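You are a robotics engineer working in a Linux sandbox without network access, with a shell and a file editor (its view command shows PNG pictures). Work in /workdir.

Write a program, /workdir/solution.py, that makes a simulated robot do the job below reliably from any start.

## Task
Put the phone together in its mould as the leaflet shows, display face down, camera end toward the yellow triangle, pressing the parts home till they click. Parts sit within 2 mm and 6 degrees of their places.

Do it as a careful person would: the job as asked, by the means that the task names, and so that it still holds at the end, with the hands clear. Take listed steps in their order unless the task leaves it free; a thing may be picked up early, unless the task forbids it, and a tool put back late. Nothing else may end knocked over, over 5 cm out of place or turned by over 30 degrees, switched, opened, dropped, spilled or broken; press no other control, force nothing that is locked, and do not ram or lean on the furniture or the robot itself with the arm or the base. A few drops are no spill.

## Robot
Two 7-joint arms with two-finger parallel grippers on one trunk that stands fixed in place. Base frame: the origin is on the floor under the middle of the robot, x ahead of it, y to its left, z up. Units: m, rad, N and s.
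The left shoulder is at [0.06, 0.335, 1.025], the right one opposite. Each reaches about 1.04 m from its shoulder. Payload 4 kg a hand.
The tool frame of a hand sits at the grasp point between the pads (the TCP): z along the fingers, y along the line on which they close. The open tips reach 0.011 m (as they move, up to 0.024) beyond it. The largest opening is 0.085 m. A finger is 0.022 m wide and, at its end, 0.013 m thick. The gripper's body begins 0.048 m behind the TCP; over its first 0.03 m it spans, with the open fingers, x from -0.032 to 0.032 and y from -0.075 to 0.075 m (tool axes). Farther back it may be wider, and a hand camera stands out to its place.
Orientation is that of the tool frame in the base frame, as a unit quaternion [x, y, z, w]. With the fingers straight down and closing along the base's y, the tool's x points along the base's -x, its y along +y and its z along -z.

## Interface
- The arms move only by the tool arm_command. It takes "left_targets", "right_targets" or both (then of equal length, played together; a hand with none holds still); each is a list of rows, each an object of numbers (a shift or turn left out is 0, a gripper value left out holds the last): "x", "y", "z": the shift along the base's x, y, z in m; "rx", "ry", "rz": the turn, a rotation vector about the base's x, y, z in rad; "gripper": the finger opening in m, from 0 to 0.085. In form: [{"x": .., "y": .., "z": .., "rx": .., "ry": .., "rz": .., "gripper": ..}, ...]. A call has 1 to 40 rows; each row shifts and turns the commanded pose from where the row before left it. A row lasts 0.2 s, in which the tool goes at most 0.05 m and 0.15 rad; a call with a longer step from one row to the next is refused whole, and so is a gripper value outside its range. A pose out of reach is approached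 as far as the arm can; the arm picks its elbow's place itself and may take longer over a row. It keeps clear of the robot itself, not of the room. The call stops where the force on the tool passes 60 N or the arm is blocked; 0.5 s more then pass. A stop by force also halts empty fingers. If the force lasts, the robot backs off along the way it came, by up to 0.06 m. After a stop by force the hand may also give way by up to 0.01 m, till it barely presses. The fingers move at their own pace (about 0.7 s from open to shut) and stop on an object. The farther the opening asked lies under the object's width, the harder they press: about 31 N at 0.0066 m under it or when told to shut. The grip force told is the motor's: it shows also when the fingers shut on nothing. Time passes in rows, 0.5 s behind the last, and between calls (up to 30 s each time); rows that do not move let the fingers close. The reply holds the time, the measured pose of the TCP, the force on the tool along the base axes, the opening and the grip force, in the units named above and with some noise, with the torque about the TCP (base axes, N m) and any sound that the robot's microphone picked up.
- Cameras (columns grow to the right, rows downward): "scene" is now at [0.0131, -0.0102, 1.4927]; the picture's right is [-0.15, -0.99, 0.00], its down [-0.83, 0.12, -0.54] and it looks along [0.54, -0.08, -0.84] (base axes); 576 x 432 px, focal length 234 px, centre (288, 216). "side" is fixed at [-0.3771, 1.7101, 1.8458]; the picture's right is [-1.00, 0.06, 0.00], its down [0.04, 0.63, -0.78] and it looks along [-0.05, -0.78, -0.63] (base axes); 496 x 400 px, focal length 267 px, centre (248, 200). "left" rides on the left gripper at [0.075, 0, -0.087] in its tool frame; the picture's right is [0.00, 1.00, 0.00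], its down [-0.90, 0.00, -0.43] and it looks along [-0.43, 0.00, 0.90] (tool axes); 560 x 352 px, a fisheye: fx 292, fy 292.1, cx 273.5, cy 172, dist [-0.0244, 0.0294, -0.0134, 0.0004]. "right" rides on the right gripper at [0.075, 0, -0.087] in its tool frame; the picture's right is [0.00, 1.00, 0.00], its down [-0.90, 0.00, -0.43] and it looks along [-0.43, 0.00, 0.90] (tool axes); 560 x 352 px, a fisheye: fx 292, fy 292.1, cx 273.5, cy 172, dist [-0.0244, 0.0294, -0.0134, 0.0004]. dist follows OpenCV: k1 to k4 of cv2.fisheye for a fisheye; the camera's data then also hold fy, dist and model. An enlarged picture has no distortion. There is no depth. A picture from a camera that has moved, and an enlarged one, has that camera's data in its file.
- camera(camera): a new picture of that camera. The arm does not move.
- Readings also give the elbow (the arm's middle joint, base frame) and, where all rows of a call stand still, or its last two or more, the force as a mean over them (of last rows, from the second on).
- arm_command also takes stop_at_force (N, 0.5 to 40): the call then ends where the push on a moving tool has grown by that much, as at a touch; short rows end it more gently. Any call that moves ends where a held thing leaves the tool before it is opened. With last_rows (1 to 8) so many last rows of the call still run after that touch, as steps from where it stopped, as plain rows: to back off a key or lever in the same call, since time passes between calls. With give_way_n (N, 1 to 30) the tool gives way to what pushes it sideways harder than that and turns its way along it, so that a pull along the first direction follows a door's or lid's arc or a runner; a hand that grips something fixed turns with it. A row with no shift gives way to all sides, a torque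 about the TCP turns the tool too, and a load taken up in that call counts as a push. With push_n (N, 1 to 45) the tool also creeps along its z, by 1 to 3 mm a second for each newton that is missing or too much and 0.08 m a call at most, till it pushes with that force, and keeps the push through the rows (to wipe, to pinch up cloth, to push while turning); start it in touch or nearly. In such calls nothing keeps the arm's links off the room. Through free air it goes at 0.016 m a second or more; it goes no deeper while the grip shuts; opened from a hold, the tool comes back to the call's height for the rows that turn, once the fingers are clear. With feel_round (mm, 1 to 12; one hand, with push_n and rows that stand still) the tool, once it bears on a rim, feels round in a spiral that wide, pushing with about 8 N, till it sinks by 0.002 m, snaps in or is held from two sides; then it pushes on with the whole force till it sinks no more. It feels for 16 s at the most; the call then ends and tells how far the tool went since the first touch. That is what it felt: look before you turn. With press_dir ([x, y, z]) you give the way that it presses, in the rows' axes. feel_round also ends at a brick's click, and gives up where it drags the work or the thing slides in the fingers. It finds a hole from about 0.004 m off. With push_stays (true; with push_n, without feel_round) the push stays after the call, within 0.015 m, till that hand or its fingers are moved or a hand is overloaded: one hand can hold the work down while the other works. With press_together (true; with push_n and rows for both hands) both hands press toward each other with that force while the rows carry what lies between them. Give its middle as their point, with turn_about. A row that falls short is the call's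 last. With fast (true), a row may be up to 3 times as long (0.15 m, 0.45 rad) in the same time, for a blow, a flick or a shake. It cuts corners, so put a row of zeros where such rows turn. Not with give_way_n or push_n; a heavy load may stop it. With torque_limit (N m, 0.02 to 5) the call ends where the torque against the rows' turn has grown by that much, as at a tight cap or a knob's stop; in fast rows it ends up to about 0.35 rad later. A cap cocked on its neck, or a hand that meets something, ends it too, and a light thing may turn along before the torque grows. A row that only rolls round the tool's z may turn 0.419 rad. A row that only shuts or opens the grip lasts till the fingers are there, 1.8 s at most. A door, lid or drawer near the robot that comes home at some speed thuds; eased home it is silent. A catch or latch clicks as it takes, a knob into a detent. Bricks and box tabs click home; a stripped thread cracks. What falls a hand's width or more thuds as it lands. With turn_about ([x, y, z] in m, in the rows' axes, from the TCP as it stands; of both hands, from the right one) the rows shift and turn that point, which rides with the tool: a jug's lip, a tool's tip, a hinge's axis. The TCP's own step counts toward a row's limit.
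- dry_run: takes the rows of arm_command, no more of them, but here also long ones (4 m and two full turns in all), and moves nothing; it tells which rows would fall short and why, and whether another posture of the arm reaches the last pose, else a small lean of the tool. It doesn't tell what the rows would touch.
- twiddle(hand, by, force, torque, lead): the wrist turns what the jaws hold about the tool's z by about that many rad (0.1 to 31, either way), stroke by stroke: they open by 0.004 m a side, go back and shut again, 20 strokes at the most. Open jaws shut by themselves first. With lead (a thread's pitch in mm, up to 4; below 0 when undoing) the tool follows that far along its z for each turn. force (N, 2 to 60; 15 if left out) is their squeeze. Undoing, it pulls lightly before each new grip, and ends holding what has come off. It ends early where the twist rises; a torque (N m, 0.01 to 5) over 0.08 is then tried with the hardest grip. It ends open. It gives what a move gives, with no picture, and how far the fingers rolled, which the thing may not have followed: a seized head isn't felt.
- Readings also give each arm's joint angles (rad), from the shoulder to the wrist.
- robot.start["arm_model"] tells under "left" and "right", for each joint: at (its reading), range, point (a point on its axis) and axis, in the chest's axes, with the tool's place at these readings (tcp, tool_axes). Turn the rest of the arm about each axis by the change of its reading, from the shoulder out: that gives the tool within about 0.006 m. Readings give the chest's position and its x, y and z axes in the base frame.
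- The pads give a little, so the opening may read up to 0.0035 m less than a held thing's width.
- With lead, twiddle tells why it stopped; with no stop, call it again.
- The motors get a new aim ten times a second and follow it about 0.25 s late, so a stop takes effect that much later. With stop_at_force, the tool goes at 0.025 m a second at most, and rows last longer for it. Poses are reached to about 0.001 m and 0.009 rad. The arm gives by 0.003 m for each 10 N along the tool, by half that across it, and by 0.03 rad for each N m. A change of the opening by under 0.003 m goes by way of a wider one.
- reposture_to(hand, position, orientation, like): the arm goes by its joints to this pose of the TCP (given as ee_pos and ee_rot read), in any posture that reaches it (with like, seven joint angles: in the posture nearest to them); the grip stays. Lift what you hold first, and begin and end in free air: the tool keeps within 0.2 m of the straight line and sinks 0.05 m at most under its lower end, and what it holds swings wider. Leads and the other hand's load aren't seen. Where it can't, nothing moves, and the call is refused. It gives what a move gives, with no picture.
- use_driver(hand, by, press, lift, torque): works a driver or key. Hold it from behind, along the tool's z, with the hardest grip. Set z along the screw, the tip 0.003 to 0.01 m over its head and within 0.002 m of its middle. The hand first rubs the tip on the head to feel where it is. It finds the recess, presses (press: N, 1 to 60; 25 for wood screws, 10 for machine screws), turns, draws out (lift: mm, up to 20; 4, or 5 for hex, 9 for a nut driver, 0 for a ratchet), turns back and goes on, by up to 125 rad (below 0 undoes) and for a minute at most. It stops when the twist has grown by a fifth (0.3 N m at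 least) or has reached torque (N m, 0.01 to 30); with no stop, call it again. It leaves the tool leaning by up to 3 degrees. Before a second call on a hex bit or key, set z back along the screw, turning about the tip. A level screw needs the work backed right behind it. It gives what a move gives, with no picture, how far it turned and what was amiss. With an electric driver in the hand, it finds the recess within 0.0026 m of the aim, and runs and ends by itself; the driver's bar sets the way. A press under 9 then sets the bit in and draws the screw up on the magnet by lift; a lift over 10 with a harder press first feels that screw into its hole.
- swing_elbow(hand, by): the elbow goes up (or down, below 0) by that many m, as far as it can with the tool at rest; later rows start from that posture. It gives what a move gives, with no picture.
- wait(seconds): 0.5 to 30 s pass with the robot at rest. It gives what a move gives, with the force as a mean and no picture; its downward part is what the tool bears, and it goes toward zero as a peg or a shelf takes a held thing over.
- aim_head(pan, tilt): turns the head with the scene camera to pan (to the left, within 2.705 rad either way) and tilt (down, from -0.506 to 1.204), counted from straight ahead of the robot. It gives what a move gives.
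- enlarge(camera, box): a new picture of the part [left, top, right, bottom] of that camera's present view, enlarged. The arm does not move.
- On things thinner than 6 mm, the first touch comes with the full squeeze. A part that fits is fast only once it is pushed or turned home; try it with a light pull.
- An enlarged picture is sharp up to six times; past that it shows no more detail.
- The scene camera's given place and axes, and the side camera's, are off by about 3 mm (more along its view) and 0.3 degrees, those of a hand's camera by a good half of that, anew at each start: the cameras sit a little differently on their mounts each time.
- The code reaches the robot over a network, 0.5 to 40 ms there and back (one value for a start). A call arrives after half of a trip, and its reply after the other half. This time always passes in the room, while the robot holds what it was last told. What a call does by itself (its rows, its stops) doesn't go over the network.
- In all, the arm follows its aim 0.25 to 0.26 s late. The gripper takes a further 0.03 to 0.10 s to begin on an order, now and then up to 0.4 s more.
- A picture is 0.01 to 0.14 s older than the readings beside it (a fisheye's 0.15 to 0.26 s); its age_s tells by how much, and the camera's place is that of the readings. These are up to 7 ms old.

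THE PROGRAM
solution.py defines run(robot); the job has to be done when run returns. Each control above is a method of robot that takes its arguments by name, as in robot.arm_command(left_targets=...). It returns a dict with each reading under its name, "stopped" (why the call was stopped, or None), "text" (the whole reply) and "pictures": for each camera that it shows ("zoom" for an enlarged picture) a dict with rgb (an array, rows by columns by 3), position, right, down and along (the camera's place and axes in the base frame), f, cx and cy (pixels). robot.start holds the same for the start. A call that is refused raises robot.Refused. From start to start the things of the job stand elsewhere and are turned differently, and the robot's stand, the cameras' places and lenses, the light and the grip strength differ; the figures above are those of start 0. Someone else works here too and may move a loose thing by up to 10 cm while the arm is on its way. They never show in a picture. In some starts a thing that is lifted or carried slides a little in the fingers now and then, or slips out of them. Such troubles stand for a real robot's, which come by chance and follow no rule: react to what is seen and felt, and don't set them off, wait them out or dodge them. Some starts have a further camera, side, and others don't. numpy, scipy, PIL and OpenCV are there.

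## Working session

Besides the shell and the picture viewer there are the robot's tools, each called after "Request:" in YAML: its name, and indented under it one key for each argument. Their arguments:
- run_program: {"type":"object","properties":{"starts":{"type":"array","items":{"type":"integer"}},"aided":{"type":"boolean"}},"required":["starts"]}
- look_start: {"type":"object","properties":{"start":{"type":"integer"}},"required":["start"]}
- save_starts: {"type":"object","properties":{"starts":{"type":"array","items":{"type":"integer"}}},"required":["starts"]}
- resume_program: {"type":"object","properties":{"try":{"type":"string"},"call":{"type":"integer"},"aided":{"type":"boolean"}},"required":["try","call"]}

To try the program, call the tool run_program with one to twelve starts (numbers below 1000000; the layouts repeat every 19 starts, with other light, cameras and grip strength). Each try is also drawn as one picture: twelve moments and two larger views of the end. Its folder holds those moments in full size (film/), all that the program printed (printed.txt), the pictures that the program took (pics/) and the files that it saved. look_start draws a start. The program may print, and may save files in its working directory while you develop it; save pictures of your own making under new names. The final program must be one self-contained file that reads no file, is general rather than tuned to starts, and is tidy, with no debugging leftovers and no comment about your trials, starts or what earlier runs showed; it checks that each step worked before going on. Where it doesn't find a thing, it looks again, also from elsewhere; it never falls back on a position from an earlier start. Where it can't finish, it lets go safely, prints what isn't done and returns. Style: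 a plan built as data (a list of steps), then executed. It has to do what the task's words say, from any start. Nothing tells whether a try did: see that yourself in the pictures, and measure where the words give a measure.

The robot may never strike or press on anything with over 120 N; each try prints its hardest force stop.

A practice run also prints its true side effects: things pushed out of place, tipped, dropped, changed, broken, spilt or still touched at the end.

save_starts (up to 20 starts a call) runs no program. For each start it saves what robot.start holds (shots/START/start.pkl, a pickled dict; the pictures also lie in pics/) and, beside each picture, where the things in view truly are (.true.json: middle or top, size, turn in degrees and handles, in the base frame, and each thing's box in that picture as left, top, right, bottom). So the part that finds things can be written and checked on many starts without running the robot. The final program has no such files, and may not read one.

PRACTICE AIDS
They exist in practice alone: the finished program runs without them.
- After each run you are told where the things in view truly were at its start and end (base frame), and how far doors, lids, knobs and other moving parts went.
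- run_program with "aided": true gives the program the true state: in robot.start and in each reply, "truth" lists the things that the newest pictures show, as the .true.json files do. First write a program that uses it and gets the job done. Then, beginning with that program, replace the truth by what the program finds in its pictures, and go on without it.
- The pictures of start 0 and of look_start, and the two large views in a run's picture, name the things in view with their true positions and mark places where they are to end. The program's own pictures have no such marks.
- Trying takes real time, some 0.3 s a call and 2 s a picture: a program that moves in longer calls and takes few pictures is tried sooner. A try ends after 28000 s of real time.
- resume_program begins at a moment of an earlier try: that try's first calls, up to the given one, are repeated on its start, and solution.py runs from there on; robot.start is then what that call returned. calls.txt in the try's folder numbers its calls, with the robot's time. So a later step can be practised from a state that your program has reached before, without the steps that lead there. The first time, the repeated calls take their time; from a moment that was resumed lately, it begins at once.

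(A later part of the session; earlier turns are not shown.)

```bash
cd /workdir; sed -n 380,742p src/d_job.py
```

```text
            views.append(hand.look(carry(guess, bounds(shape, 14))))
            score, fit = max((locate(views[-1], shape, guess @ pose(yaw=turn), 18, 0.15, ground) for turn in turns), key=merit)
            if score < 0.35:
                raise Trouble("it is not where it was seen")
            guess = fit.pose
            frames.append(guess)
        if self.last_seen is not None or score + fit.support < 1.4:
            check_identity(step, views[-1], guess, ground, score + fit.support)
        return views, *triangulate(views, frames, shape)

    def inspect(self, step, guess, ground):
        """Measure how a part lies."""
        shape = step.shape
        views, frame, gap = self.sight(step, guess, ground)
        if 4 < abs(frame[2, 3] - guess[2, 3]) < 30 and gap < 6:
            views, frame, gap = self.sight(step, frame, ground)
        if gap > 6 or not -22 < frame[2, 3] - self.mould[2, 3] < 25:
            raise Trouble("the views of it do not agree")
        fit = refine(views, shape, frame, (2, 2, 2, 0, 0, 2))
        if fit.support < 0.62 or self.last_seen is not None:
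            leans = radius_of(shape) * np.minimum(0.65, 12 / bounds(shape)[-1, 1::-1])
            frame = sweep(views, shape, frame, (3, 3, 3, *leans, 1.75 * bool(step.symmetry)), grain=1)
            frame = sweep(views, shape, frame, (0.8, 0.8, 0.8, 1.4, 1.4, 0.7 * bool(step.symmetry)))
            fit = better(fit, refine(views, shape, frame, (1, 1, 1, 1, 1, bool(step.symmetry))), 0.05)
        if fit.support < 0.5:
            raise Trouble("its edges do not fit the pictures")
        lies, things = inverse(self.mould) @ fit.pose, self.clutter(step)
        rise = max(highest([thing for thing in things if thing.high < lies[2, 3] + p.low + 2.4],
                           carry(lies, at_height(p.outline, 0))) - p.low for p in shape) - lies[2, 3]
        if rise < -2.4:
            rise = min(np.subtract(LEVELS, lies[2, 3]), key=abs)
        if abs(rise) < 2.4 and tilt_of(fit.pose) * radius_of(shape) < 1:
            ray = carry(fit.pose, (0, 0, height_of(shape))) - views[1].camera[:3, 3]
            fit = refine(views[1:], shape, pose(*ray * rise / ray[2]) @ levelled(fit.pose), (2, 2, 0, 0, 0, 2))
        return self.oriented(step, fit.pose)

    def oriented(self, step, frame):
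        """Of the poses in which a part looks the same, take the one most in line with the kit."""
        grain = self.grains.setdefault(self.hand.name, yaw_of(frame))
        turn = yaw_of(frame) - grain
        return frame @ pose(yaw=(wrap(turn, 2 * np.pi / step.symmetry) if step.symmetry else 0) - turn)

    def find(self, step):
        """Gives the step as its part lies, and the part's pose."""
        for guess in self.guesses(step):
            self.use(guess.hand)
            try:
                self.last_seen = self.inspect(guess.step, self.oriented(guess.step, guess.pose), guess.ground)
                self.lying = guess.step
                return self.lying, self.last_seen
            except Trouble as trouble:
                print(f"{step.part}: {trouble}")
                self.last_seen = guess.pose if self.last_seen is None else self.last_seen
        raise Trouble(f"the {step.part} was not found")

    # moving a part

    def ways(self, step, frame):
        """The ways to take a part where it lies, best first. The tips go down till they just press on what is there."""
        shape, local = step.shape, inverse(self.mould)
        flanks, ways = carry(frame, flanks_of(shape)), []
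        area = carry(local @ frame, bounds(shape, 40))
        home = self.home_of(step)
        at_home = np.linalg.norm((frame - home)[:3, 3]) < 2.5 and tilt_of(frame) < 0.05 and not step.roll
        things = TABLE if at_home else [p for p in self.clutter(step) if highest([p], area) > -np.inf]
        choices = [(step.grip, frame)] + [(grip, basis) for basis in (frame, levelled(frame))[:1 + (tilt_of(frame) > 0.05)]
                                          for grip in other_grips(carry(inverse(basis), flanks))]
        for grip, basis in choices:
            usual = grip is step.grip
            later = self.seat_of(step) if usual and not step.roll else home
            try:
                tool = self.fingers_at(grip, grip.tip, grip.width, basis, later @ inverse(frame) @ basis)
            except Trouble:
                continue
            rise = max(headroom(things, local @ tool, grip.width, grip.width + 5) - 0.5, 0)
            bite = bite_of(flanks, raised(tool, rise), grip)
            failures = sum(np.abs(tool - other)[:3, :3].max() < 0.3 and np.linalg.norm((tool - other)[:2, 3]) < 7
                           for other in self.failed)
            worth = (min(bite, 3) - 3 * (bite < BITE) + (1.2 if usual else -1.5 * abs(grip.lean))
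                     - 0.7 * failures - 0.015 * np.hypot(grip.x, grip.y))
            ways.append(Way(worth, bite, grip, raised(tool, max(rise - 0.8, 0))))
        if not ways:
            raise Trouble("the arm does not reach it")
        return sorted(ways, key=lambda way: -way.worth)

    def pick(self, step, frame, way):
        """Take a part and lift it."""
        hand, grip, target = self.hand, way.grip, way.tool
        self.failed.append(target)
        hand.move(raised(target, max(self.level - carry(target, (0, 0, tip_reach(grip.width)))[2], 20)), grip.width + 5)
        hand.feel(raised(target, 1), 4)
        for attempt in range(3):
            if hand.settle(target, 0.4, 0.012) > max(way.bite - 1.3, 1.5):
                raise Trouble("the fingers met something on the way down")
            before = hand.tool
            hand.grip(grip.width - SQUEEZE)
            if abs(hand.tool[2, 3] - before[2, 3]) < 0.45 or hand.push > 2.5 or attempt == 2:
                break
            hand.grip(grip.width + 5)
        askew = turn_of(inverse(target) @ hand.tool)[2]
        held = inverse(hand.tool) @ frame @ pose(grip.x, grip.y, 0, -askew) @ pose(-grip.x, -grip.y)
        if abs(hand.opening - grip.width) > 1.4 + 1.6 * abs(grip.lean) + 0.3 * grip.width * tilt_of(frame) ** 2:
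            hand.grip(hand.opening + 5)
            raise Trouble("the fingers did not close on it")
        held[1, 3] -= carry(held, (grip.x * (grip.along == "y"), grip.y * (grip.along == "x"), 0))[1]
        self.held, lowest = held, min(hand.tips[2], *carry(frame, bounds(step.shape))[:, 2])
        hand.move(raised(hand.tool, 4), stride=2)
        hand.move(raised(hand.tool, self.level - lowest - 4), stride=8)
        self.in_hand(step)
        self.failed.pop()

    def transport(self, step, target):
        """Bring the held part to a pose of the tool, going round the parts that wait rather than over them."""
        hand, shape = self.hand, step.shape
        start, goal = ((inverse(self.mould) @ tool @ self.held)[:2, 3] for tool in (hand.tool, target))
        above = raised(target, max(self.level - carry(target, (0, 0, tip_reach(step.grip.width)))[2], 0))
        near = [(inverse(home), bounds(SHAPES[name])[-1, :2] + bounds(shape, 9)[-1, :2])
                for name, home in self.waiting(step).items() if home[0, 3] * hand.side < 0]

        def at(point):
            return pose(*self.mould[:3, :2] @ (point - goal)) @ above

        def toll(points):
            return 1 + 8 * sum((np.abs(points @ to[:2, :2].T + to[:2, 3]) < size).all(-1) for to, size in near)

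        corners = np.array([start, goal] + [home[:2, 3] for home in self.homes.values() if home[0, 3] * hand.side < 0])
        grid = itertools.product(*(np.arange(low, high, 12) for low, high in zip(corners.min(0), corners.max(0))))
        for point in route(start, goal, [point for point in grid if hand.reaches(at(point))], toll):
            hand.move(at(point), stride=25)
        hand.travel(target, self.level, stride=25)

    def put_back(self, step):
        """Set the held part on its stand, or on the mat if it has fallen over."""
        hand, home = self.hand, self.home_of(step)
        self.transport(step, raised(home, 18) @ inverse(self.unrolled(step)))
        self.in_hand(step)
        target = raised(home, 0.8) @ inverse(self.unrolled(step))
        hand.feel(raised(target, 1.5), 3, 2.5)
        hand.settle(target, 0.5, 0.02)
        hand.grip(hand.opening + 3)
        self.last_seen, self.held = home, None
        hand.move(raised(hand.tool, 9), stride=3)

    def turn_over(self, step):
        """Swing the hand till the held part shows its face, or tips onto it, and let it go over the mat."""
        hand, spot = self.hand, self.home_of(step)
        lean = min(step.roll - LEAN, 1.22)
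        above = upright(spot @ pose(0, 10, 60, np.pi), step.grip.width)
        target = upright(spot @ pose(0, 10, 0, np.pi) @ rigid(turn=(-lean, 0, 0)), step.grip.width)
        undersides = [carry(target, [(-49, 0, -76), (-PAD_WIDTH / 2, 0, tip_reach(step.grip.width))])[:, 2] - (15, 0),
                      carry(target @ self.held, bounds(step.shape))[:, 2]]
        target = raised(target, spot[2, 3] + 3 - np.concatenate(undersides).min())
        hand.travel(above, self.level + 25, stride=25)
        hand.move(raised(target, 25), stride=25)
        hand.feel(target, 4, 3)
        hand.grip(hand.opening + 6)
        self.last_seen, self.held = spot, None
        hand.move(raised(hand.tool, 35), stride=8)
        hand.move(above)
        hand.unwind()

    def let_go(self, step):
        """After trouble: set a part that is still held down, and lift the hand clear."""
        hand = self.hand
        hand.rest()
        if self.held is not None:
            self.last_seen = hand.tool @ self.held
            if hand.reading("finger_force") > 4 and hand.opening > 3:
                try:
                    self.put_back(step)
                except Trouble:
                    self.last_seen = hand.tool @ self.held
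                    hand.feel(raised(hand.tool, -45), 3, 2.5)
                    hand.grip(hand.opening + 4)
        self.held = None
        hand.move(raised(hand.tool, max(self.level - hand.tips[2], 5)), stride=8)

    def in_hand(self, step, around=()):
        """Measure how the held part sits between the fingers. Gives the view."""
        hand, shape = self.hand, step.shape
        view = hand.look(carry(hand.tool @ self.held, bounds(shape, 16)))
        axes, frame = [0, 1, 2, 3, 4, 5] if step.grip.along == "x" else [1, 0, 2, 4, 3, 5], view.tool @ self.held
        slack = np.take((0.4, 0.4, 0.03, 0.03, 0.3, 0.002 * radius_of(shape)), axes)
        fit = refine([view], shape, frame, slack, around)
        slid = sweep([view], shape, frame, np.take((0.4, 8, 0, 0, 0.7, 0), axes), around)
        if not np.allclose(slid, frame):
            fit = better(fit, refine([view], shape, slid, slack, around), 0.1)
        if fit.support > 0.45:
            self.held = inverse(view.tool) @ fit.pose
        elif hand.reading("finger_force") < 4:
            raise Trouble("it is not between the fingers")
        return view

    def register(self, step, view, frame):
        """Measure where a part's host lies in a view, leaving out the pixels that the part covers."""
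        shape, seat, hidden = step.shape, SEATS[step.host], view.hidden.copy()
        view.hide(bounds(shape, 0.3), frame)
        around, start = self.scene(seat, step.host), self.mould @ self.play[step.host] @ pose(*seat)
        fit = refine([view], SHAPES[step.host], sweep([view], SHAPES[step.host], start, (1.2, 1.2, 0, 0, 0, 0), around),
                     (0.5, 0.5, 0, 0, 0, 0.3), around)
        view.hidden = hidden
        play = inverse(self.mould) @ fit.pose @ inverse(pose(*seat))
        if fit.support > 0.45 and np.abs(carry(play, seat) - seat).max() < 2.3:
            self.play[step.host] = play

    def unrolled(self, step):
        """The held part's pose, were it not rolled between the pads; it falls level as they open."""
        across = np.eye(3)["xy".index(step.grip.along)]
        rolled = self.held[:3, :3] @ across
        return self.held @ rigid(turn=np.cross(across, self.held[2, :3]) * -rolled[2])

    def drop_of(self, step):
        """How high over its seat a part has to be let go."""
        tool = pose(*step.seat) @ inverse(self.unrolled(step))
        return max(headroom(self.scene(), tool, step.grip.width, step.grip.width + 2), step.catch + 0.6)

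    def lay(self, step):
        """Carry the held part over its seat, line it up by sight, lower it and let go."""
        hand, height, spare, clicks = self.hand, 9, 0, self.hand.clicks
        within = 0.45 if step.host == "mould" else 0.22

        def over():
            return raised(self.seat_of(step), height) @ inverse(self.unrolled(step))

        self.transport(step, over())
        for attempt in range(5):
            view = self.in_hand(step, self.scene(np.add(step.seat, (0, 0, height))))
            self.register(step, view, view.tool @ self.held)
            if attempt and np.abs(hand.miss(over())[0][:2]).max() < within + 0.05 * attempt:
                break
            spare += 0.6 * hand.rubs
            height = self.drop_of(step) + spare
            if not attempt or hand.rubs:
                hand.move(raised(over(), 3 if hand.rubs else 2), stride=4)
            hand.settle(over(), within, max(within / radius_of(step.shape), 0.0035))
            if hand.clicks > clicks:
                break
        hand.grip(step.grip.width + 1.5)
        self.last_seen, self.held = self.seat_of(step), None
        hand.move(raised(hand.tool, 9), stride=3)

    def examine(self, step, loose):
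        """Look at a part at its seat; at a loose one, which may be tilted, also from the side. Gives its pose there."""
        hand, shape, around, views = self.hand, step.shape, self.scene(step.seat), []
        opening, turn = step.grip.width + 24, bool(step.symmetry)
        above = self.fingers_at(step.grip, height_of(shape) + 14, opening, self.seat_of(step))
        for viewpoint in (self.beside(above, self.seat_of(step), hand.side), above) if loose else (above,):
            hand.travel(viewpoint, self.mould[2, 3] + 14, opening)
            views.append(hand.look(carry(self.seat_of(step), bounds(shape, 16))))
        frame = self.seat_of(step)
        if loose:
            frame = sweep(views, shape, raised(frame, 1.4), (4, 4, 1.6, 1.4, 1.4, 1.4 * turn), around, 0.8)
        frame = sweep(views, shape, frame, (0.8, 0.8, 0.8, 0.7, 0.7, 0.7 * turn) if loose else (3, 3, 0, 0, 0, 2.1 * turn), around)
        self.register(step, views[-1], frame)
        fit = refine(views, shape, frame, (1, 1, 1, 1, 1, turn) if loose else (1, 1, 0.02, 0.1, 0.1, turn), around)
        if fit.support < 0.4:
            raise Trouble("it does not lie at its seat")
        return inverse(self.seat_of(step)) @ fit.pose

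    def centre(self, step, lies):
        """Pinch a part that has missed its seat, which squares it, and shift it over.

        One that hangs on a rib is taken a little beyond the middle, toward its low side, so that it drops in.
        """
        hand, grip, seat = self.hand, step.grip, self.seat_of(step)
        across = np.eye(3)["xy".index(grip.along)]
        along = np.array([1, 1, 0]) - across
        aim = np.append(-0.4 * np.sign(lies[2, :2]) * (np.abs(lies[2, :2]) > 0.06), 0)
        opening = grip.width + 3 + 2 * abs((lies[:3, 3] - aim) @ across) + PAD_WIDTH * abs(yaw_of(lies))
        target = self.fingers_at(grip, lies[2, 3] + grip.tip, grip.width, seat @ pose(*aim * across + lies[:3, 3] * along))
        target = raised(target, max(headroom(self.scene(), inverse(self.mould) @ target, grip.width, opening), 0))
        hand.travel(raised(target, 10), self.mould[2, 3] + 16, opening)
        hand.feel(raised(target, 1), 4)
        hand.settle(target, 0.25, 0.012)
        hand.grip(grip.width - SQUEEZE / 2)
        shift = seat[:3, :3] @ ((aim - lies[:3, 3]) * along)
        if aim @ along:
            hand.drag(shift)
        elif np.linalg.norm(shift) > 0.3:
            hand.settle(pose(*shift) @ target, 0.22, 0.012)
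        hand.grip(grip.width + 1.5)
        hand.move(raised(hand.tool, 9), stride=3)

    def press(self, step, force):
        """Press on a part's seat with the shut fingertips. Gives how proud the part still stands."""
        hand, spot, seat = self.hand, step.press, self.seat_of(step)
        pads = carry(pose(spot.x, spot.y, 0, np.pi / 2 * (spot.along == "y")),
                     at_height(outline(-PAD_DEPTH, PAD_DEPTH, -PAD_WIDTH / 2, PAD_WIDTH / 2), 0))
        top = max(highest(step.shape, pads), highest(self.scene(step.seat), pads))
        target = self.fingers_at(spot, top, 0, seat)
        hand.travel(raised(target, 12), seat[2, 3] + top + 12, 0)
        hand.grip(0)
        if hand.feel(raised(target, 3.2), 4, 3):
            hand.settle(raised(target, 3), 0.6, 0.02)
        hand.bear(force, 6, 1.3)
        proud = hand.tips[2] + GIVE * hand.push - seat[2, 3] - top
        hand.move(raised(hand.tool, 12), stride=3)
        return proud

    def fasten(self, step):
        """Press a part that lies at its seat home, till height, sight and sound agree that it is."""
        for attempt in range(ROUNDS):
            proud = self.press(step, step.force + min(attempt, 2))
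            silent = bool(step.catch) and self.hand.clicks <= self.hand.pops
            loose = proud > 0.7 or silent and (attempt < 2 or proud > 0.3)
            lies = self.examine(step, loose)
            shift, turn = np.hypot(*lies[:2, 3]), abs(yaw_of(lies))
            if not loose and shift < 1.3 and turn < 0.075:
                return lies
            if not loose or shift > 0.45 or turn > 0.03 or tilt_of(lies) > 0.06:
                self.centre(step, lies)
        raise Trouble("it does not go home")

    def at_seat(self, step, frame):
        """Whether a part lies so near its seat that pinching and pressing should bring it home."""
        lies = inverse(self.seat_of(step)) @ frame
        return np.hypot(*lies[:2, 3]) < 3 and lies[2, 3] < 3 and (not step.symmetry or abs(yaw_of(lies)) * radius_of(step.shape) < 2)

    def install(self, step):
        self.last_seen, self.lying, self.failed, stuck = None, step, [], False
        for hand in self.hands:
            hand.clicks = hand.pops = 0
        for attempt in range(TRIES):
            taken, frame = self.find(step)
            if step.part not in self.homes or not attempt and abs(frame[2, 3] - self.mould[2, 3] - STAND) < 1:
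                self.homes[step.part] = levelled(inverse(self.mould) @ frame)
            try:
                if stuck or taken.roll or not self.at_seat(step, frame):
                    stuck, self.hand.clicks, self.hand.pops = False, 0, 0
                    way = self.ways(taken, frame)[0]
                    usual, taken = way.grip is taken.grip, taken._replace(grip=way.grip)
                    self.pick(taken, frame, way)
                    if not usual:
                        self.put_back(taken)
                        continue
                    if taken.roll:
                        self.turn_over(taken)
                        self.lying = step
                        continue
                    self.lay(step)
                stuck = True
                lies = self.fasten(step)
                self.play[step.part] = inverse(self.mould) @ self.seat_of(step) @ pose(*lies[:2, 3], 0, yaw_of(lies)) @ inverse(pose(*step.seat))
                self.built.append(step.part)
                return
            except Trouble as trouble:
                print(f"{step.part}: {trouble}")
                self.let_go(taken)
        raise Trouble(f"the {step.part} could not be put in")


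def run(robot):
    work = Work(robot)
    try:
        work.prepare()
        for step in PLAN:
            work.install(step)
    except (Trouble, robot.Refused) as trouble:
        print(f"Stopped: {trouble}.")
    with suppress(Trouble):
        work.hand.park()
    missing = [step.part for step in PLAN if step.part not in work.built]
    print("Not put in: " + ", ".join(missing) if missing else "The phone is put together.")
```

```bash
cd /workdir; cat src/dev.py; cat tmp/e17.py; cat build.sh; cat tmp/lg.py; cat tmp/show.sh; cat tmp/ov.py; cat tmp/sub.py; cat tmp/lv.py; cat tmp/t22.py
```

```text
# ================= development hooks =================
import pickle, time, os, traceback
np.set_printoptions(precision=2, suppress=True, linewidth=200)
TAIL = 14
DEV = dict(n=0, calls=0, step='', views=[], work=None, truth=None, curve=[])
def _overlay(v, shape, frame, around=(), size=420):
    im = np.ascontiguousarray(v.rgb[:, :, ::-1]).copy(); e = visible_edges(v, shape, frame, around)
    im[v.hidden > 0] = im[v.hidden > 0] * 0.8 + (0, 0, 30)
    k = size / im.shape[0]; im = cv2.resize(im, None, fx=k, fy=k, interpolation=cv2.INTER_AREA)
    if len(e.points):
        seen = inverse(v.camera) @ frame; px, n = edge_pixels(v, e, seen); f, nn, tr = match_edges(v, e, seen, 0.4)
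        for p, q, n_, t, cc in zip(px, f, nn, tr, e.contrast):
            ok = abs((p - q) @ n_) < 0.3 and t > 0.15; u = (p + 0.5) * k - 0.5
            cv2.circle(im, (int(u[0] * 16), int(u[1] * 16)), 8, ((0, 255, 0) if cc.any() else (255, 255, 0)) if ok else (0, 0, 255), -1, cv2.LINE_AA, 4)
    return np.ascontiguousarray(im[::-1, ::-1][:size, :size])
_vinit = View.__init__
def _v(self, picture, camera, tool=None):
    _vinit(self, picture, camera, tool); self.rgb = picture['rgb']; self.call = DEV['calls']
    DEV['views'].append(dict(call=self.call, step=DEV['step'], f=self.f, cx=picture['cx'], cy=picture['cy'], camera=camera, tool=tool,
                             w=DEV['work'].hand.opening, hand=DEV['work'].hand.name, fits=[]))
    self.meta = DEV['views'][-1]; cv2.imwrite(f'v{self.call:04d}.png', self.rgb[:, :, ::-1])
View.__init__ = _v
_refine = refine
def refine(views, shape, frame, slack, around=()):
    fit = _refine(views, shape, frame, slack, around)
    name = next((n for n, s in SHAPES.items() if s is shape), 'tumbled'); who = traceback.extract_stack()[-2].name
    views[-1].meta['fits'].append((who, name, frame, fit.pose, fit.support))
    im = _overlay(views[-1], shape, fit.pose, around); DEV['n'] += 1
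    cv2.putText(im, f"{DEV['n']} c{views[-1].call} {who} {name} {fit.support:.2f}", (3, 14), 0, 0.5, (255, 255, 255), 1, cv2.LINE_AA)
    cv2.imwrite(f"ov{DEV['n']:03d}.jpg", im)
    w = DEV['work']; ref = w.moulds.get(w.hand.name, np.eye(4)); d = inverse(ref) @ fit.pose; m = inverse(frame) @ fit.pose
    print(f"    ov{DEV['n']} {who} {name} s={fit.support:.2f} at {d[:3,3]} deg {np.degrees(turn_of(d))} moved {m[:3,3]}")
    return fit
_locate = locate
def locate(*a, **k):
    r = _locate(*a, **k); print(f'      score {r[0]:.2f}'); return r
def _where(h):
    w = DEV['work']; ref = w.moulds.get(w.hand.name, np.eye(4))
    return f"tips {carry(inverse(ref), h.tips)} w={h.opening:.1f} gf={h.reading('finger_force')} F={h.reading('ft_force')}"
def _wrap(cls, name, after):
    f = getattr(cls, name)
    def g(self, *a, **k):
        c = DEV['calls']; r = f(self, *a, **k); print(f"  [{DEV['calls']}] {name}({DEV['calls']-c}):", after(self, r, *a, **k)); return r
    setattr(cls, name, g)
Hand._settle = Hand.settle
_wrap(Hand, 'settle', lambda s, r, t, *a, **k: f'{r:.1f} miss {s.miss(t)[0]} {np.round(s.miss(t)[1]*1000)} ' + _where(s))
_wrap(Hand, 'bear', lambda s, r, *a, **k: f'clicks {s.clicks} ' + ' '.join(DEV['curve']) + (DEV['curve'].clear() or ' ') + _where(s))
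_wrap(Hand, 'grip', lambda s, r, *a, **k: _where(s))
_wrap(Work, 'measure_mould', lambda s, r, *a: f'{r[:3,3]} {np.degrees(yaw_of(r)):.2f} mount {(inverse(MOUNT)@s.hand.mount)[:3,3]} {turn_of(inverse(MOUNT)@s.hand.mount)*1000}')
_wrap(Work, 'examine', lambda s, r, *a, **k: f'LIES {r[:3,3]} deg {np.degrees(turn_of(r))}')
_wrap(Work, 'press', lambda s, r, *a, **k: f'PROUD {r:.2f}')
_wrap(Work, 'centre', lambda s, r, *a, **k: 'CENTRED')
_wrap(Hand, 'drag', lambda s, r, *a, **k: _where(s))
_wrap(Work, 'drop_of', lambda s, r, *a: f'{r:.2f}')
_wrap(Work, 'ways', lambda s, r, *a: 'WAYS ' + ' | '.join(f'{w.worth:.1f} b{w.bite:.1f} {w.grip.along} {np.array(w.grip[1:])} tilt {np.pi-tilt_of(w.tool):.2f}' for w in r[:3]))
_wrap(Work, 'put_back', lambda s, r, *a: 'PUT BACK')
_wrap(Work, 'turn_over', lambda s, r, *a: 'TURNED OVER')
_wrap(Work, 'find', lambda s, r, *a: f'FOUND roll {r[0].roll:.1f} spin {r[0].spin:.1f} {(inverse(s.mould)@r[1])[:3,3]} {np.degrees(turn_of(inverse(s.mould)@r[1]))}')
_route = route
def route(a, b, *k):
    r = _route(a, b, *k); print('    route', a, r.tolist() and r.round(), b); return r
_lay = Work.lay
OFFSETS = {}
def _l(self, step):
    off = OFFSETS.pop(step.part, None)
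    return _lay(self, step if off is None else step._replace(seat=tuple(np.add(step.seat, (*off, 0)))))
Work.lay = _l
_likeliest = likeliest
_cands = candidates
def candidates(*a, **k):
    r = _cands(*a, **k); DEV.setdefault('sc', []).extend((round(s, 2), tuple(int(v) for v in carry(inverse(DEV['work'].moulds.get(DEV['work'].hand.name, np.eye(4))), f[:3, 3])[:2])) for s, f in r); return r
def likeliest(*a, **k):
    DEV['sc'] = []; t = time.time(); r = _likeliest(*a, **k); print('    likeliest', sorted(DEV['sc'], reverse=True)[:5], f'{time.time()-t:.0f}s'); return r
_tri = triangulate
def triangulate(*a):
    r = _tri(*a); print(f"      tri z {r[0][2,3]-DEV['work'].mould[2,3]:.1f} gap {r[1]:.1f}"); return r
class Spy:
    def __init__(s, r): s._r = r; s.start = r.start; s.Refused = r.Refused
    def __getattr__(s, n):
        f = getattr(s._r, n)
        def g(**k):
            DEV['calls'] += 1; r = f(**k)
            if r.get('truth'): DEV['truth'] = r['truth']
            extra = [t[:110] for t in r['text'].split('\n') if t and not t.startswith(('time_s', 'left', 'right', 'chest', 'head '))]
            if extra and n != 'enlarge': print(f"  [{DEV['calls']}] {n}", extra)
            if n == 'arm_command' and traceback.extract_stack()[-3].name in ('bear', 'rub'):
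                h = DEV['work'].hand; h.readings = r; DEV['curve'].append(f"{h.tips[2]-DEV['work'].moulds.get(h.name, pose(z=757.85))[2,3]:.1f}/{h.push:.0f}")
            return r
        return g
_init = Work.__init__
def _i(self, robot):
    DEV['work'] = self; _init(self, robot)
Work.__init__ = _i
_install = Work.install
def _dump(w):
    return dict(calls=DEV['calls'], moulds=w.moulds, grains=w.grains, play=w.play, hand=w.hand.name, mounts=[h.mount for h in w.hands], homes=w.homes, mats=[tuple(p) for p in w.mats])
def _inst(self, step):
    k = PLAN.index(step)
    if k < FIRST: self.built.append(step.part); self.play.setdefault(step.part, np.eye(4)); return
    if k > LAST: return
    DEV['step'] = step.part; t = time.time(); c = DEV['calls']
    print(f"== {k} {step.part} (call {DEV['calls']})"); pickle.dump(_dump(self), open(f'state{k}.pkl', 'wb'))
    try: return _install(self, step)
    finally:
        print('  TRUTH', [(t['name'], t['centre'], t['yaw'], t['tilt'], t['foot_top_z']) for t in DEV['truth'] or [] if step.part in t['name']])
        print(f"== done {step.part} calls {DEV['calls']-c} real {time.time()-t:.0f}s"); pickle.dump(DEV['views'], open('views.pkl', 'wb'))
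        pickle.dump(_dump(self), open(f'state{k+1}.pkl', 'wb'))
Work.install = _inst
if RESUME:
    def _prep(self):
        s = pickle.load(open(RESUME + f'/state{FIRST}.pkl', 'rb')); by = {h.name: h for h in self.hands}
        self.moulds, self.grains, self.play, self.hand = s['moulds'], s['grains'], s['play'], by[s['hand']]; DEV['calls'] = s['calls']
        for h, m in zip(self.hands, s['mounts']): h.mount = m
        if 'homes' in s: self.homes, self.mats = s['homes'], [Prism(*p) for p in s['mats']]; return
        over = []
        for n, p, rgb, f, c, cam, tool, hid in s['overviews']:
            v = View(dict(rgb=rgb, f=f, cx=c[0], cy=c[1]), cam, tool); v.hidden = hid; over.append((by[n], p, v))
        self.map_parts(over)
    Work.prepare = _prep
    _hinit = Hand.__init__
    def _hi(self, robot, name):
        if 'left' not in robot.start.get('pictures', {}) or 'right' not in robot.start['pictures']:
            robot.start['pictures'] = pickle.load(open('/workdir/shots/0/start.pkl', 'rb'))['pictures']
        _hinit(self, robot, name)
    Hand.__init__ = _hi
_run = run
def run(robot):
    import sys, io
    out = sys.stdout; sys.stdout = open('log.txt', 'w', buffering=1)
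    try: _run(Spy(robot))
    except Exception: traceback.print_exc(file=sys.stdout)
    finally:
        sys.stdout.close(); sys.stdout = out; pickle.dump(DEV['views'], open('views.pkl', 'wb'))
        L = open('log.txt').read().split('\n')
        print('\n'.join([l[:150] for l in L if l and not l.startswith((' ', '=='))][-TAIL:] + [l for l in L if l.startswith('==')][-1:]))

class Done(Exception): pass
def _run(robot):
    w = Work(robot); w.prepare(); S = {s.part: s for s in PLAN}; w.play.update({n: np.eye(4) for n in SEATS})
    truth = lambda name: [(carry(inverse(w.mould), np.multiply(e['centre'], 1000)).round(), e['yaw'], e['tilt']) for e in DEV['truth'] or [] if name in e['name']]
    if abs(w.mould[0, 3] - 505) > 20 or abs(w.mould[1, 3] + 15) > 20: cases = CASES[1]
    else:
        cases = CASES[0]
        for s in PLAN[:BUILD]: w.install(s)
    guesses, find = Work.guesses, Work.find
    for name, x, y, z, yaw, roll in cases:
        step = S[name]; w.last_seen = None; DEV['step'] = name; Work.guesses, Work.find = guesses, find; print('== sabotage', name)
        try:
            _, frame = w.find(step); h = w.hand; width = 2 * bounds(SHAPES[name])[-1, 0]
            if not roll:
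                w.pick(step, frame, w.ways(step, frame)[0]); t = w.mould @ pose(x, y, z, yaw) @ inverse(w.held)
                h.travel(t, w.level, stride=25); h.grip(h.opening + 4); w.held = None; h.move(raised(h.tool, 10), stride=3)
            else:
                t = upright(frame @ pose(z=2) @ rigid(turn=(0.78, 0, 0)) @ pose(z=-4), width)
                h.move(raised(t, 25), width + 6); h.feel(raised(t, 1), 4); h.settle(t, 0.5, 0.02); h.grip(width - SQUEEZE)
                h.move(raised(h.tool, 4), stride=2); h.move(raised(h.tool, 45), stride=8)
                t = upright(w.mould @ pose(x, y, z, np.pi + yaw) @ rigid(turn=(0.78 - roll, 0, 0)), width)
                mid = upright(w.mould @ pose(x, y, 55, np.pi + yaw), width)
                h.move(mid); h.move(raised(t, 25)); h.feel(t, 4, 3); h.grip(width + 6); h.move(raised(h.tool, 35), stride=8); h.move(mid); h.unwind()
        except Trouble as e: print('T', name, e); w.held = None; w.let_go(step); continue
        first = [w.mould @ pose(x, y, 20)]; c0 = DEV['calls']; story = []
        def g(self, step):
            if first: self.last_seen = first.pop()
            return guesses(self, step)
        def f(self, step):
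            try:
                r = find(self, step); story.append(f'{np.degrees(r[0].roll):.0f}'); return r
            finally: story.append(f'({truth(name)[0][2] if truth(name) else "?"})'); print('  SEEN', truth(name))
        def lay(self, step): self.put_back(step); raise Done()
        Work.guesses, Work.find, Work.lay = g, f, lay
        try: w.install(step)
        except Done: print('R', name, 'OK', DEV['calls'] - c0, ' '.join(story))
        except Trouble as e: print('R', name, 'FAILED', e, DEV['calls'] - c0, ' '.join(story))
    w.hand.park()
TAIL = 30; TRIES = 6
#!/bin/bash
# build.sh final | build.sh dev [first last resume_dir]
cd /workdir
cat src/a_models.py src/b_vision.py src/c_arm.py src/d_job.py > solution.py
if [ "$1" = dev ]; then
  printf '\nFIRST, LAST, RESUME = %s, %s, "%s"\n' "${2:-0}" "${3:-99}" "${4:+/workdir/runs/$4}" >> solution.py
  cat src/dev.py >> solution.py
fi
python3 -c "import ast;ast.parse(open('solution.py').read())" && wc -l solution.py
import sys,re,glob
# lg.py RUN [first_step last_step] [keys regex]
d=sorted(glob.glob(f'/workdir/runs/{sys.argv[1].zfill(3)}*'))
a,b=(int(sys.argv[2]),int(sys.argv[3])) if len(sys.argv)>3 else (-1,99)
keys=sys.argv[4] if len(sys.argv)>4 else r'^\S|heard|bear|LIES|drop_of|stopped|rub'
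for dd in d:
    print('#',dd); k=-1
    for l in open(dd+'/log.txt'):
        m=re.match(r'== (\d+) ',l)
        if m: k=int(m.group(1))
        if a<=k<=b and re.search(keys,l):
            l=re.sub(r' F=.*','',l.rstrip()); l=re.sub(r'deg \[ ?-?0\. +-?0\. ','d[',l); l=re.sub(r' +',' ',l); l=l.replace('arm_command ','').replace('; the commanded pose is now the measured one','')
            if 'bear' in l: l=re.sub(r' w=.*','',l)
            print(l[:190])
awk "/== sabotage $2/{f=1} f{print} /^R $2/{if(f)exit}" /workdir/runs/$1/log.txt | grep -v "route" | sed 's/deg \[ *-\?0\. *-\?0\. /d[/; s/  */ /g; s/moved.*//; s/; the commanded.*//' | awk '/^ score/{printf " %s",$2; next} {printf "\n%s",$0}' | cut -c1-${3:-200}
import sys,cv2,glob,numpy as np
d=glob.glob(f'/workdir/runs/{sys.argv[1].zfill(3)}*')[0]; ids=[]
for a in sys.argv[2:]:
    ids+=list(range(int(a.split('-')[0]),int(a.split('-')[-1])+1))
ims=[cv2.imread(f'{d}/ov{i:03d}.jpg') for i in ids]; ims=[i for i in ims if i is not None]
n=min(4,len(ims))
while len(ims)%n: ims.append(ims[0]*0)
cv2.imwrite('/workdir/tmp/m.png',np.vstack([np.hstack(ims[i:i+n]) for i in range(0,len(ims),n)]))
def sub(path, a, b, n=1):
    s=open(path).read(); assert s.count(a)>=1, a; assert n==0 or s.count(a)==n, (s.count(a), a); open(path,'w').write(s.replace(a,b))
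def cut(path, a, b, new=''):
    s=open(path).read(); i=s.index(a); j=s.index(b,i) if b else len(s); open(path,'w').write(s[:i]+new+s[j:])
A,B,C,D,DEV=['/workdir/src/'+n+'.py' for n in ('a_models','b_vision','c_arm','d_job','dev')]
import sys,pickle,glob,time
exec(''.join(open(f'/workdir/src/{n}.py').read() for n in ('a_models','b_vision','c_arm','d_job')))
np.set_printoptions(precision=2,suppress=True,linewidth=200)
_t=open('/workdir/tmp/tv.py').read(); exec(_t[_t.index('def overlay'):_t.index('ALIAS')])
def rundir(r): return glob.glob(f'/workdir/runs/{str(r).zfill(3)}*')[0]
def views(r): return {m['call']:m for m in pickle.load(open(rundir(r)+'/views.pkl','rb'))}
def state(r,k): return pickle.load(open(rundir(r)+f'/state{k}.pkl','rb'))
def load(r,m,mount=None):
    rgb=cv2.imread(rundir(r)+f"/v{m['call']:04d}.png")[:,:,::-1]
    v=View(dict(rgb=rgb,f=m['f'],cx=m['cx'],cy=m['cy']),m['camera'] if mount is None else m['tool']@mount,m['tool']); v.rgb=rgb; v.meta=m
    if m['tool'] is not None:
        for sign,(hw,near,far,back) in itertools.product((-1,1),((11,0,8,0),(12,0,18,8),(20,14,60,16))):
            v.hide(list(itertools.product((-hw,hw),sign*(m['w']/2+np.array([near,far])),tip_reach(m['w'])-np.array([back,back+42]))),m['tool'])
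    return v
def ortho(v,frame,z,box,ppm,grid=True,gain=1):
    xs=np.arange(box[0],box[1],1/ppm); ys=np.arange(box[3],box[2],-1/ppm)
    P=np.stack(np.broadcast_arrays(xs[None],ys[:,None],z),-1); px=v.project(P,frame).astype(np.float32)
    im=cv2.remap(np.ascontiguousarray(v.rgb[:,:,::-1]),px,None,cv2.INTER_CUBIC); im=np.clip(im*float(gain),0,255).astype(np.uint8)
    if grid:
        for x in range(int(np.ceil(box[0])),int(box[1])+1):
            u=int(round((x-box[0])*ppm)); cv2.line(im,(u,0),(u,10 if x%5==0 else 4),(0,255,255))
            if x%5==0: cv2.putText(im,str(x),(u-8,22),0,0.4,(0,255,255))
        for y in range(int(np.ceil(box[2])),int(box[3])+1):
            u=int(round((box[3]-y)*ppm)); cv2.line(im,(0,u),(10 if y%5==0 else 4,u),(0,255,255))
            if y%5==0: cv2.putText(im,str(y),(12,u+4),0,0.4,(0,255,255))
    return im
exec(open('/workdir/tmp/lv.py').read())
S={s.part:s for s in PLAN}
def rate(v,name,T,span=8):
    out=[]
    for l in [S[name],*S[name].tumbles()]:
        s,f=locate(v,l.shape,T,span,np.pi); out.append(f'{s:.2f}+{f.support:.2f}={s+f.support:.2f}')
    return '  '.join(out)
V=views('047_start2'); M=pickle.load(open('/workdir/runs/034_start2/state0.pkl','rb'))['moulds']['right']
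at={'lens cover':(175,31),'port cover':(170,-70),'selfie camera':(169,-30),'loudspeaker':(101,43),'main camera':(179,109),'charging board':(122,106),'vibration motor':(214,46),'board cover':(-154,34),'link cable':(-156,74)}
print('TUMBLED')
for n,p in at.items():
    m=[m for m in V.values() if m['step']==n][-1]; t=time.time(); print(n.ljust(16),rate(load('047_start2',m),n,M@pose(*p,-13)),f'{time.time()-t:.0f}s')
print('UPRIGHT')
V=views('046_start22')
for m in V.values():
    f=[f for f in m['fits'] if f[0]=='inspect']
    if f: print(m['step'].ljust(16),rate(load('046_start22',m),m['step'],f[-1][3]))
```

```bash
cd /workdir; grep -h "^R \|^T \|^== sab" runs/048_start*/log.txt; sh tmp/show.sh 048_start0 "charging board" 230 | head -120
```

```text
== sabotage main board
R main board OK 66 0 (12) 0 (0)
== sabotage board cover
R board cover OK 42 0 (180)
== sabotage wide camera
R wide camera OK 191 180 (180) 90 (90) 180 (180) 0 (0)
== sabotage charging board
R charging board FAILED the charging board could not be put in 149 0 (0) 0 (0) 0 (0) 0 (0) 0 (0) 0 (0)
== sabotage link cable
R link cable OK 95 0 (0) 0 (0)
== sabotage lens cover
R lens cover FAILED the lens cover could not be put in 203 180 (180) 180 (180) 180 (180) 180 (180) 180 (180) 180 (180)
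== sabotage selfie camera
R selfie camera OK 63 0 (0) 0 (0)
== sabotage port cover
R port cover OK 70 0 (180) 0 (180)
== sabotage earpiece
R earpiece OK 37 0 (0)
== sabotage charging board
R charging board FAILED the charging board could not be put in 283 180 (171) 180 (171) 180 (164) 0 (0) 0 (0) 0 (0)
== sabotage loudspeaker
R loudspeaker OK 123 90 (90) 0 (9) 0 (0)

== sabotage charging board
 ov272 locate charging board s=0.76 at [101. 77.93 -5. ] d[ 0.29]  0.75
 ov273 locate charging board s=0.87 at [100.98 78.19 -5. ] d[ 1.29]  0.68
 tri z -4.6 gap 0.2
 ov274 inspect charging board s=0.84 at [100.96 77.84 -4.52] d[ 1.25] 
 ov275 inspect charging board s=0.88 at [100.98 78.2 -5. ] d[ 1.31] 
 [572] find(7): FOUND roll 0.0 spin 0.0 [100.98 78.2 -5. ] [-0. -0. 1.31]
 [572] ways(0): WAYS 4.0 b3.0 x [ 0. -10.5 0.6 8.8 0. ] tilt 0.00 | 3.0 b3.8 y [ 0. -0.07 -2. 21.65 0. ] tilt 0.00 | 2.9 b3.8 y [-3.47 -0.07 -2. 21.65 0. ] tilt 0.00
 [575] settle(1): 0.0 miss [-0.36 -0.2 0.07] [ 2. 4. -4.] tips [101.02 68.06 -4.49] w=13.1 gf=0.3 F=[-0.6 0.5 2.7]
 [576] grip(1): tips [100.72 68.31 -4.07] w=8.9 gf=15.8 F=[ 0.6 -0.7 2.2]
 ov276 in_hand charging board s=0.82 at [101.53 76.84 23.08] deg [-0.11 -0.3 1.53] 
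 [583] grip(1): tips [42.63 3.99 7.61] w=13.1 gf=0.0 F=[ 0.1 0.1 -0.1]
== 9 charging board (call 584)
 likeliest [(0.68, (41, 10)), (0.66, (41, 10)), (0.63, (41, 11)), (0.51, (41, 10)), (0.37, (41, 10))] 0s
 ov277 locate charging board s=0.64 at [38.8 12.51 -5. ] d[ 5.56]  0.60
 ov278 locate charging board s=0.21 at [39.36 19.25 -5. ] d[ -171.93]  0.45
 ov279 locate charging board s=0.72 at [41.27 10.53 -5. ] d[ 8.1]  0.61
 ov280 locate charging board s=0.39 at [41.23 11.24 -5. ] d[-172.]  0.43
 ov281 locate tumbled s=0.62 at [41.56 8.63 -5. ] d[ 7.97]  0.53
 ov282 locate earpiece s=0.26 at [44.68 16.99 -5. ] d[ 8.13]  0.08
 ov283 locate main camera s=0.17 at [37.05 13.49 -5. ] d[ -12.11]  0.21
 ov284 locate board cover s=0.21 at [38.44 18.62 -5. ] d[ -65.66]  0.21
 ov285 locate loudspeaker s=0.42 at [41.8 11.28 -5. ] d[ -171.99]  0.24
 ov286 locate port cover s=0.33 at [37.44 6.54 -5. ] d[ -172.86]  0.14
 ov287 locate lens cover s=0.20 at [35.01 10.2 -5. ] d[ -171.22]  0.35
 tri z -12.0 gap 0.0
 ov288 locate charging board s=0.81 at [ 41.07 14.61 -12.02] d[ 7.87]  0.64
 ov289 locate charging board s=0.32 at [ 40.27 21.56 -12.02] d[ -173.94]  0.44
 ov290 locate charging board s=0.94 at [ 40.78 15.06 -12.02] d[ 8.11]  0.67
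 ov291 locate charging board s=0.52 at [ 40.8 15.07 -12.02] d[ -171.8]  0.46
 ov292 locate tumbled s=0.95 at [ 40.98 13.66 -12.02] d[ 8.05]  0.58
 tri z -10.9 gap 0.2
 ov293 inspect charging board s=0.86 at [ 40.85 14.31 -10.78] d[ 8.13] 
 ov294 inspect charging board s=0.85 at [ 40.83 14.3 -10.75] deg [-0.68 0.74 8.2 ] 
 ov295 inspect charging board s=0.93 at [ 40.86 14.38 -10.8 ] d[ 8.05] 
 [600] find(16): FOUND roll 0.0 spin 0.0 [ 40.86 14.38 -10.8 ] [-0. -0. 8.05]
 SEEN [(array([41., 14., -9.]), -82.0, 0)]
 [600] ways(0): WAYS -1.3 b1.8 y [ 6.93 -0.07 -2. 21.65 0. ] tilt 0.00 | -1.4 b1.8 y [10.4 -0.07 -2. 21.65 0. ] tilt 0.00 | -2.0 b0.0 x [ 0. -10.5 0.6 8.8 0. ] tilt 0.00
 [605] settle(3): 0.0 miss [ 0.16 0.31 -0.12] [-3. -0. 1.] tips [ 48.04 15.12 -11.22] w=26.6 gf=0.1 F=[-0.6 -0.3 0.1]
 [606] grip(1): tips [47.16 15.18 -9.73] w=17.3 gf=0.2 F=[ 0.1 -0.3 2.8]
 [607] grip(1): tips [46.83 15.53 -9.74] w=22.6 gf=0.0 F=[-0.7 -1.2 2.9]
charging board: the fingers did not close on it
 likeliest [(0.68, (40, 15)), (0.67, (40, 15)), (0.63, (40, 15)), (0.52, (40, 15)), (0.38, (40, 15))] 0s
 ov296 locate charging board s=0.61 at [38.35 16.3 -5. ] d[ 5.31]  0.58
 ov297 locate charging board s=0.25 at [39.02 23.13 -5. ] d[ -174.36]  0.45
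 ov298 locate charging board s=0.69 at [40.81 14.86 -5. ] d[ 7.71]  0.61
 ov299 locate charging board s=0.44 at [40.76 15.6 -5. ] d[ -172.35]  0.43
 ov300 locate tumbled s=0.65 at [40.96 14.14 -5. ] d[ -172.36]  0.53
 ov301 locate earpiece s=0.21 at [44.28 21.33 -5. ] d[ 7.9]  0.06
 ov302 locate main camera s=0.14 at [42.07 16.17 -5. ] d[ -39.15]  0.21
 ov303 locate board cover s=0.11 at [34.28 22.66 -5. ] d[ -120.5]  0.22
 ov304 locate loudspeaker s=0.37 at [37.16 15.06 -5. ] d[ -171.85]  0.24
 ov305 locate port cover s=0.26 at [38.05 11.01 -5. ] d[ -171.85]  0.14
 ov306 locate lens cover s=0.22 at [34.31 14.63 -5. ] d[ -172.21]  0.36
 tri z -11.4 gap 0.5
 ov307 locate charging board s=0.75 at [ 40.6 18.46 -11.43] d[ 7.38]  0.61
 ov308 locate charging board s=0.37 at [ 40.58 25.62 -11.43] d[ -178.89]  0.45
 ov309 locate charging board s=0.96 at [ 40.35 18.84 -11.43] d[ 7.62]  0.68
 ov310 locate charging board s=0.56 at [ 40.36 18.86 -11.43] d[ -172.3]  0.47
 ov311 locate tumbled s=0.98 at [ 40.6 17.44 -11.43] d[ 7.68]  0.57
 tri z -10.5 gap 0.1
 ov312 inspect charging board s=0.83 at [ 40.4 18.26 -10.56] d[ 7.53] 
 ov313 inspect charging board s=0.83 at [ 40.39 18.23 -10.47] deg [-0.89 0.72 7.69] 
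 ov314 inspect charging board s=0.96 at [ 40.39 18.48 -10.8 ] d[ 7.63] 
 [625] find(16): FOUND roll 0.0 spin 0.0 [ 40.39 18.48 -10.8 ] [-0. -0. 7.63]
 SEEN [(array([41., 18., -9.]), -82.0, 0)]
 [625] ways(0): WAYS -2.0 b0.0 x [ 0. -10.5 0.6 8.8 0. ] tilt 0.00 | -2.0 b1.8 y [ 6.93 -0.07 -2. 21.65 0. ] tilt 0.00 | -2.1 b1.8 y [10.4 -0.07 -2. 21.65 0. ] tilt 0.00
 [629] settle(2): 0.0 miss [-0.1 -0.31 -0.03] [ 6. -2. -6.] tips [41.47 8.17 4.72] w=14.0 gf=0.1 F=[0.2 0.1 1.9]
 [630] grip(1): tips [41.47 8.11 5.14] w=4.4 gf=0.2 F=[-0.3 0.4 0.9]
 [631] grip(1): tips [42.52 8.42 5.03] w=8.7 gf=0.0 F=[-0.2 -1.8 2.4]
charging board: the fingers did not close on it
 likeliest [(0.68, (40, 15)), (0.66, (40, 15)), (0.62, (40, 15)), (0.52, (40, 15)), (0.37, (40, 15))] 0s
 ov315 locate charging board s=0.53 at [38.9 16.35 -5. ] d[ 8.77]  0.59
 ov316 locate charging board s=0.23 at [39.23 23.66 -5. ] d[ -179.4]  0.45
 ov317 locate charging board s=0.64 at [41.15 14.87 -5. ] d[ 7.73]  0.62
 ov318 locate charging board s=0.35 at [40.83 15.15 -5. ] d[ -168.74]  0.43
 ov319 locate tumbled s=0.47 at [41.57 12.85 -5. ] d[ -172.37]  0.53
 ov320 locate earpiece s=0.22 at [44.71 21.31 -5. ] d[ 7.57]  0.06
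 ov321 locate main camera s=0.15 at [37.19 17.87 -5. ] d[ -106.96]  0.23
 ov322 locate board cover s=0.27 at [42.75 20. -5. ] d[ -82.79]  0.20
 ov323 locate loudspeaker s=0.39 at [41.84 15.63 -5. ] d[ -172.32]  0.27
 ov324 locate port cover s=0.33 at [37.33 10.91 -5. ] d[ -173.05]  0.14
 ov325 locate lens cover s=0.24 at [35.56 13.37 -5. ] d[ -170.01]  0.34
 tri z -10.5 gap 0.3
 ov326 locate charging board s=0.81 at [ 40.18 17.98 -10.54] d[ 6.9]  0.62
 ov327 locate charging board s=0.39 at [ 40.7 25.25 -10.54] d[ -179.97]  0.45
 ov328 locate charging board s=0.96 at [ 40.42 18.06 -10.54] d[ 7.64]  0.68
 ov329 locate charging board s=0.57 at [ 40.43 18.12 -10.54] d[ -172.25]  0.46
 ov330 locate tumbled s=0.61 at [ 40.68 16.74 -10.54] d[ 7.67]  0.58
 tri z -10.8 gap 0.2
 ov331 inspect charging board s=0.85 at [ 40.41 18.09 -10.69] d[ 7.65] 
 ov332 inspect charging board s=0.88 at [ 40.4 18.06 -10.62] deg [-0.79 0.78 7.8 ] 
 ov333 inspect charging board s=0.96 at [ 40.41 18.22 -10.8 ] d[ 7.69] 
 [649] find(16): FOUND roll 0.0 spin 0.0 [ 40.41 18.22 -10.8 ] [-0. -0. 7.69]
 SEEN [(array([41., 18., -9.]), -82.0, 0)]
 [649] ways(0): WAYS -2.0 b1.8 y [ 6.93 -0.07 -2. 21.65 0. ] tilt 0.00 | -2.1 b1.8 y [10.4 -0.07 -2. 21.65 0. ] tilt 0.00 | -2.7 b0.0 x [ 0. -10.5 0.6 8.8 0. ] tilt 0.00
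 [656] settle(5): 0.1 miss [-0.48 0.34 -0.12] [-3. -3. -0.] tips [ 47.63 19.55 -11.16] w=27.4 gf=0.0 F=[-0.6 1.4 3.2]
 [657] grip(1): tips [47.99 19.65 -9.91] w=18.1 gf=5.3 F=[-1.5 -0.9 6. ]
 [658] grip(1): tips [48.03 19.52 -9.52] w=23.1 gf=0.1 F=[ 0. 0.5 -0.2]
charging board: the fingers did not close on it
 likeliest [(0.68, (39, 19)), (0.67, (39, 19)), (0.62, (39, 19)), (0.53, (39, 19)), (0.38, (39, 19))] 0s
 ov334 locate charging board s=0.49 at [38.25 21.04 -5. ] d[ 7.86]  0.59
 ov335 locate charging board s=0.37 at [38.25 27.5 -5. ] d[ 178.95]  0.45
 ov336 locate charging board s=0.66 at [40.41 19.26 -5. ] d[ 8.6]  0.60
 ov337 locate charging board s=0.34 at [40.44 20. -5. ] d[ -171.72]  0.43
 ov338 locate tumbled s=0.49 at [40.88 17.4 -5. ] d[ 8.32]  0.51
 ov339 locate earpiece s=0.22 at [37.56 13.46 -5. ] d[ -171.48]  0.06
 ov340 locate main camera s=0.13 at [42.63 23.12 -5. ] d[ -130.51]  0.25
 ov341 locate board cover s=0.14 at [46.26 24.82 -5. ] d[ -134.19]  0.22
 ov342 locate loudspeaker s=0.36 at [36.96 19.43 -5. ] d[ -171.11]  0.25
 ov343 locate port cover s=0.32 at [36.78 15.3 -5. ] d[ -173.18]  0.15
 ov344 locate lens cover s=0.22 at [34.54 19.01 -5. ] d[ -171.52]  0.36
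 tri z -11.1 gap 0.1
 ov345 locate charging board s=0.76 at [ 39.8 22.9 -11.11] d[ 7.52]  0.63
 ov346 locate charging board s=0.41 at [ 40.79 30.26 -11.11] d[ 179.95]  0.45
 ov347 locate charging board s=0.96 at [ 39.91 22.93 -11.11] d[ 8.22]  0.66
 ov348 locate charging board s=0.55 at [ 39.91 22.96 -11.11] d[ -171.71]  0.45
 ov349 locate tumbled s=0.67 at [ 40.16 21.63 -11.11] d[ 8.37]  0.55
 tri z -11.3 gap 0.1
```

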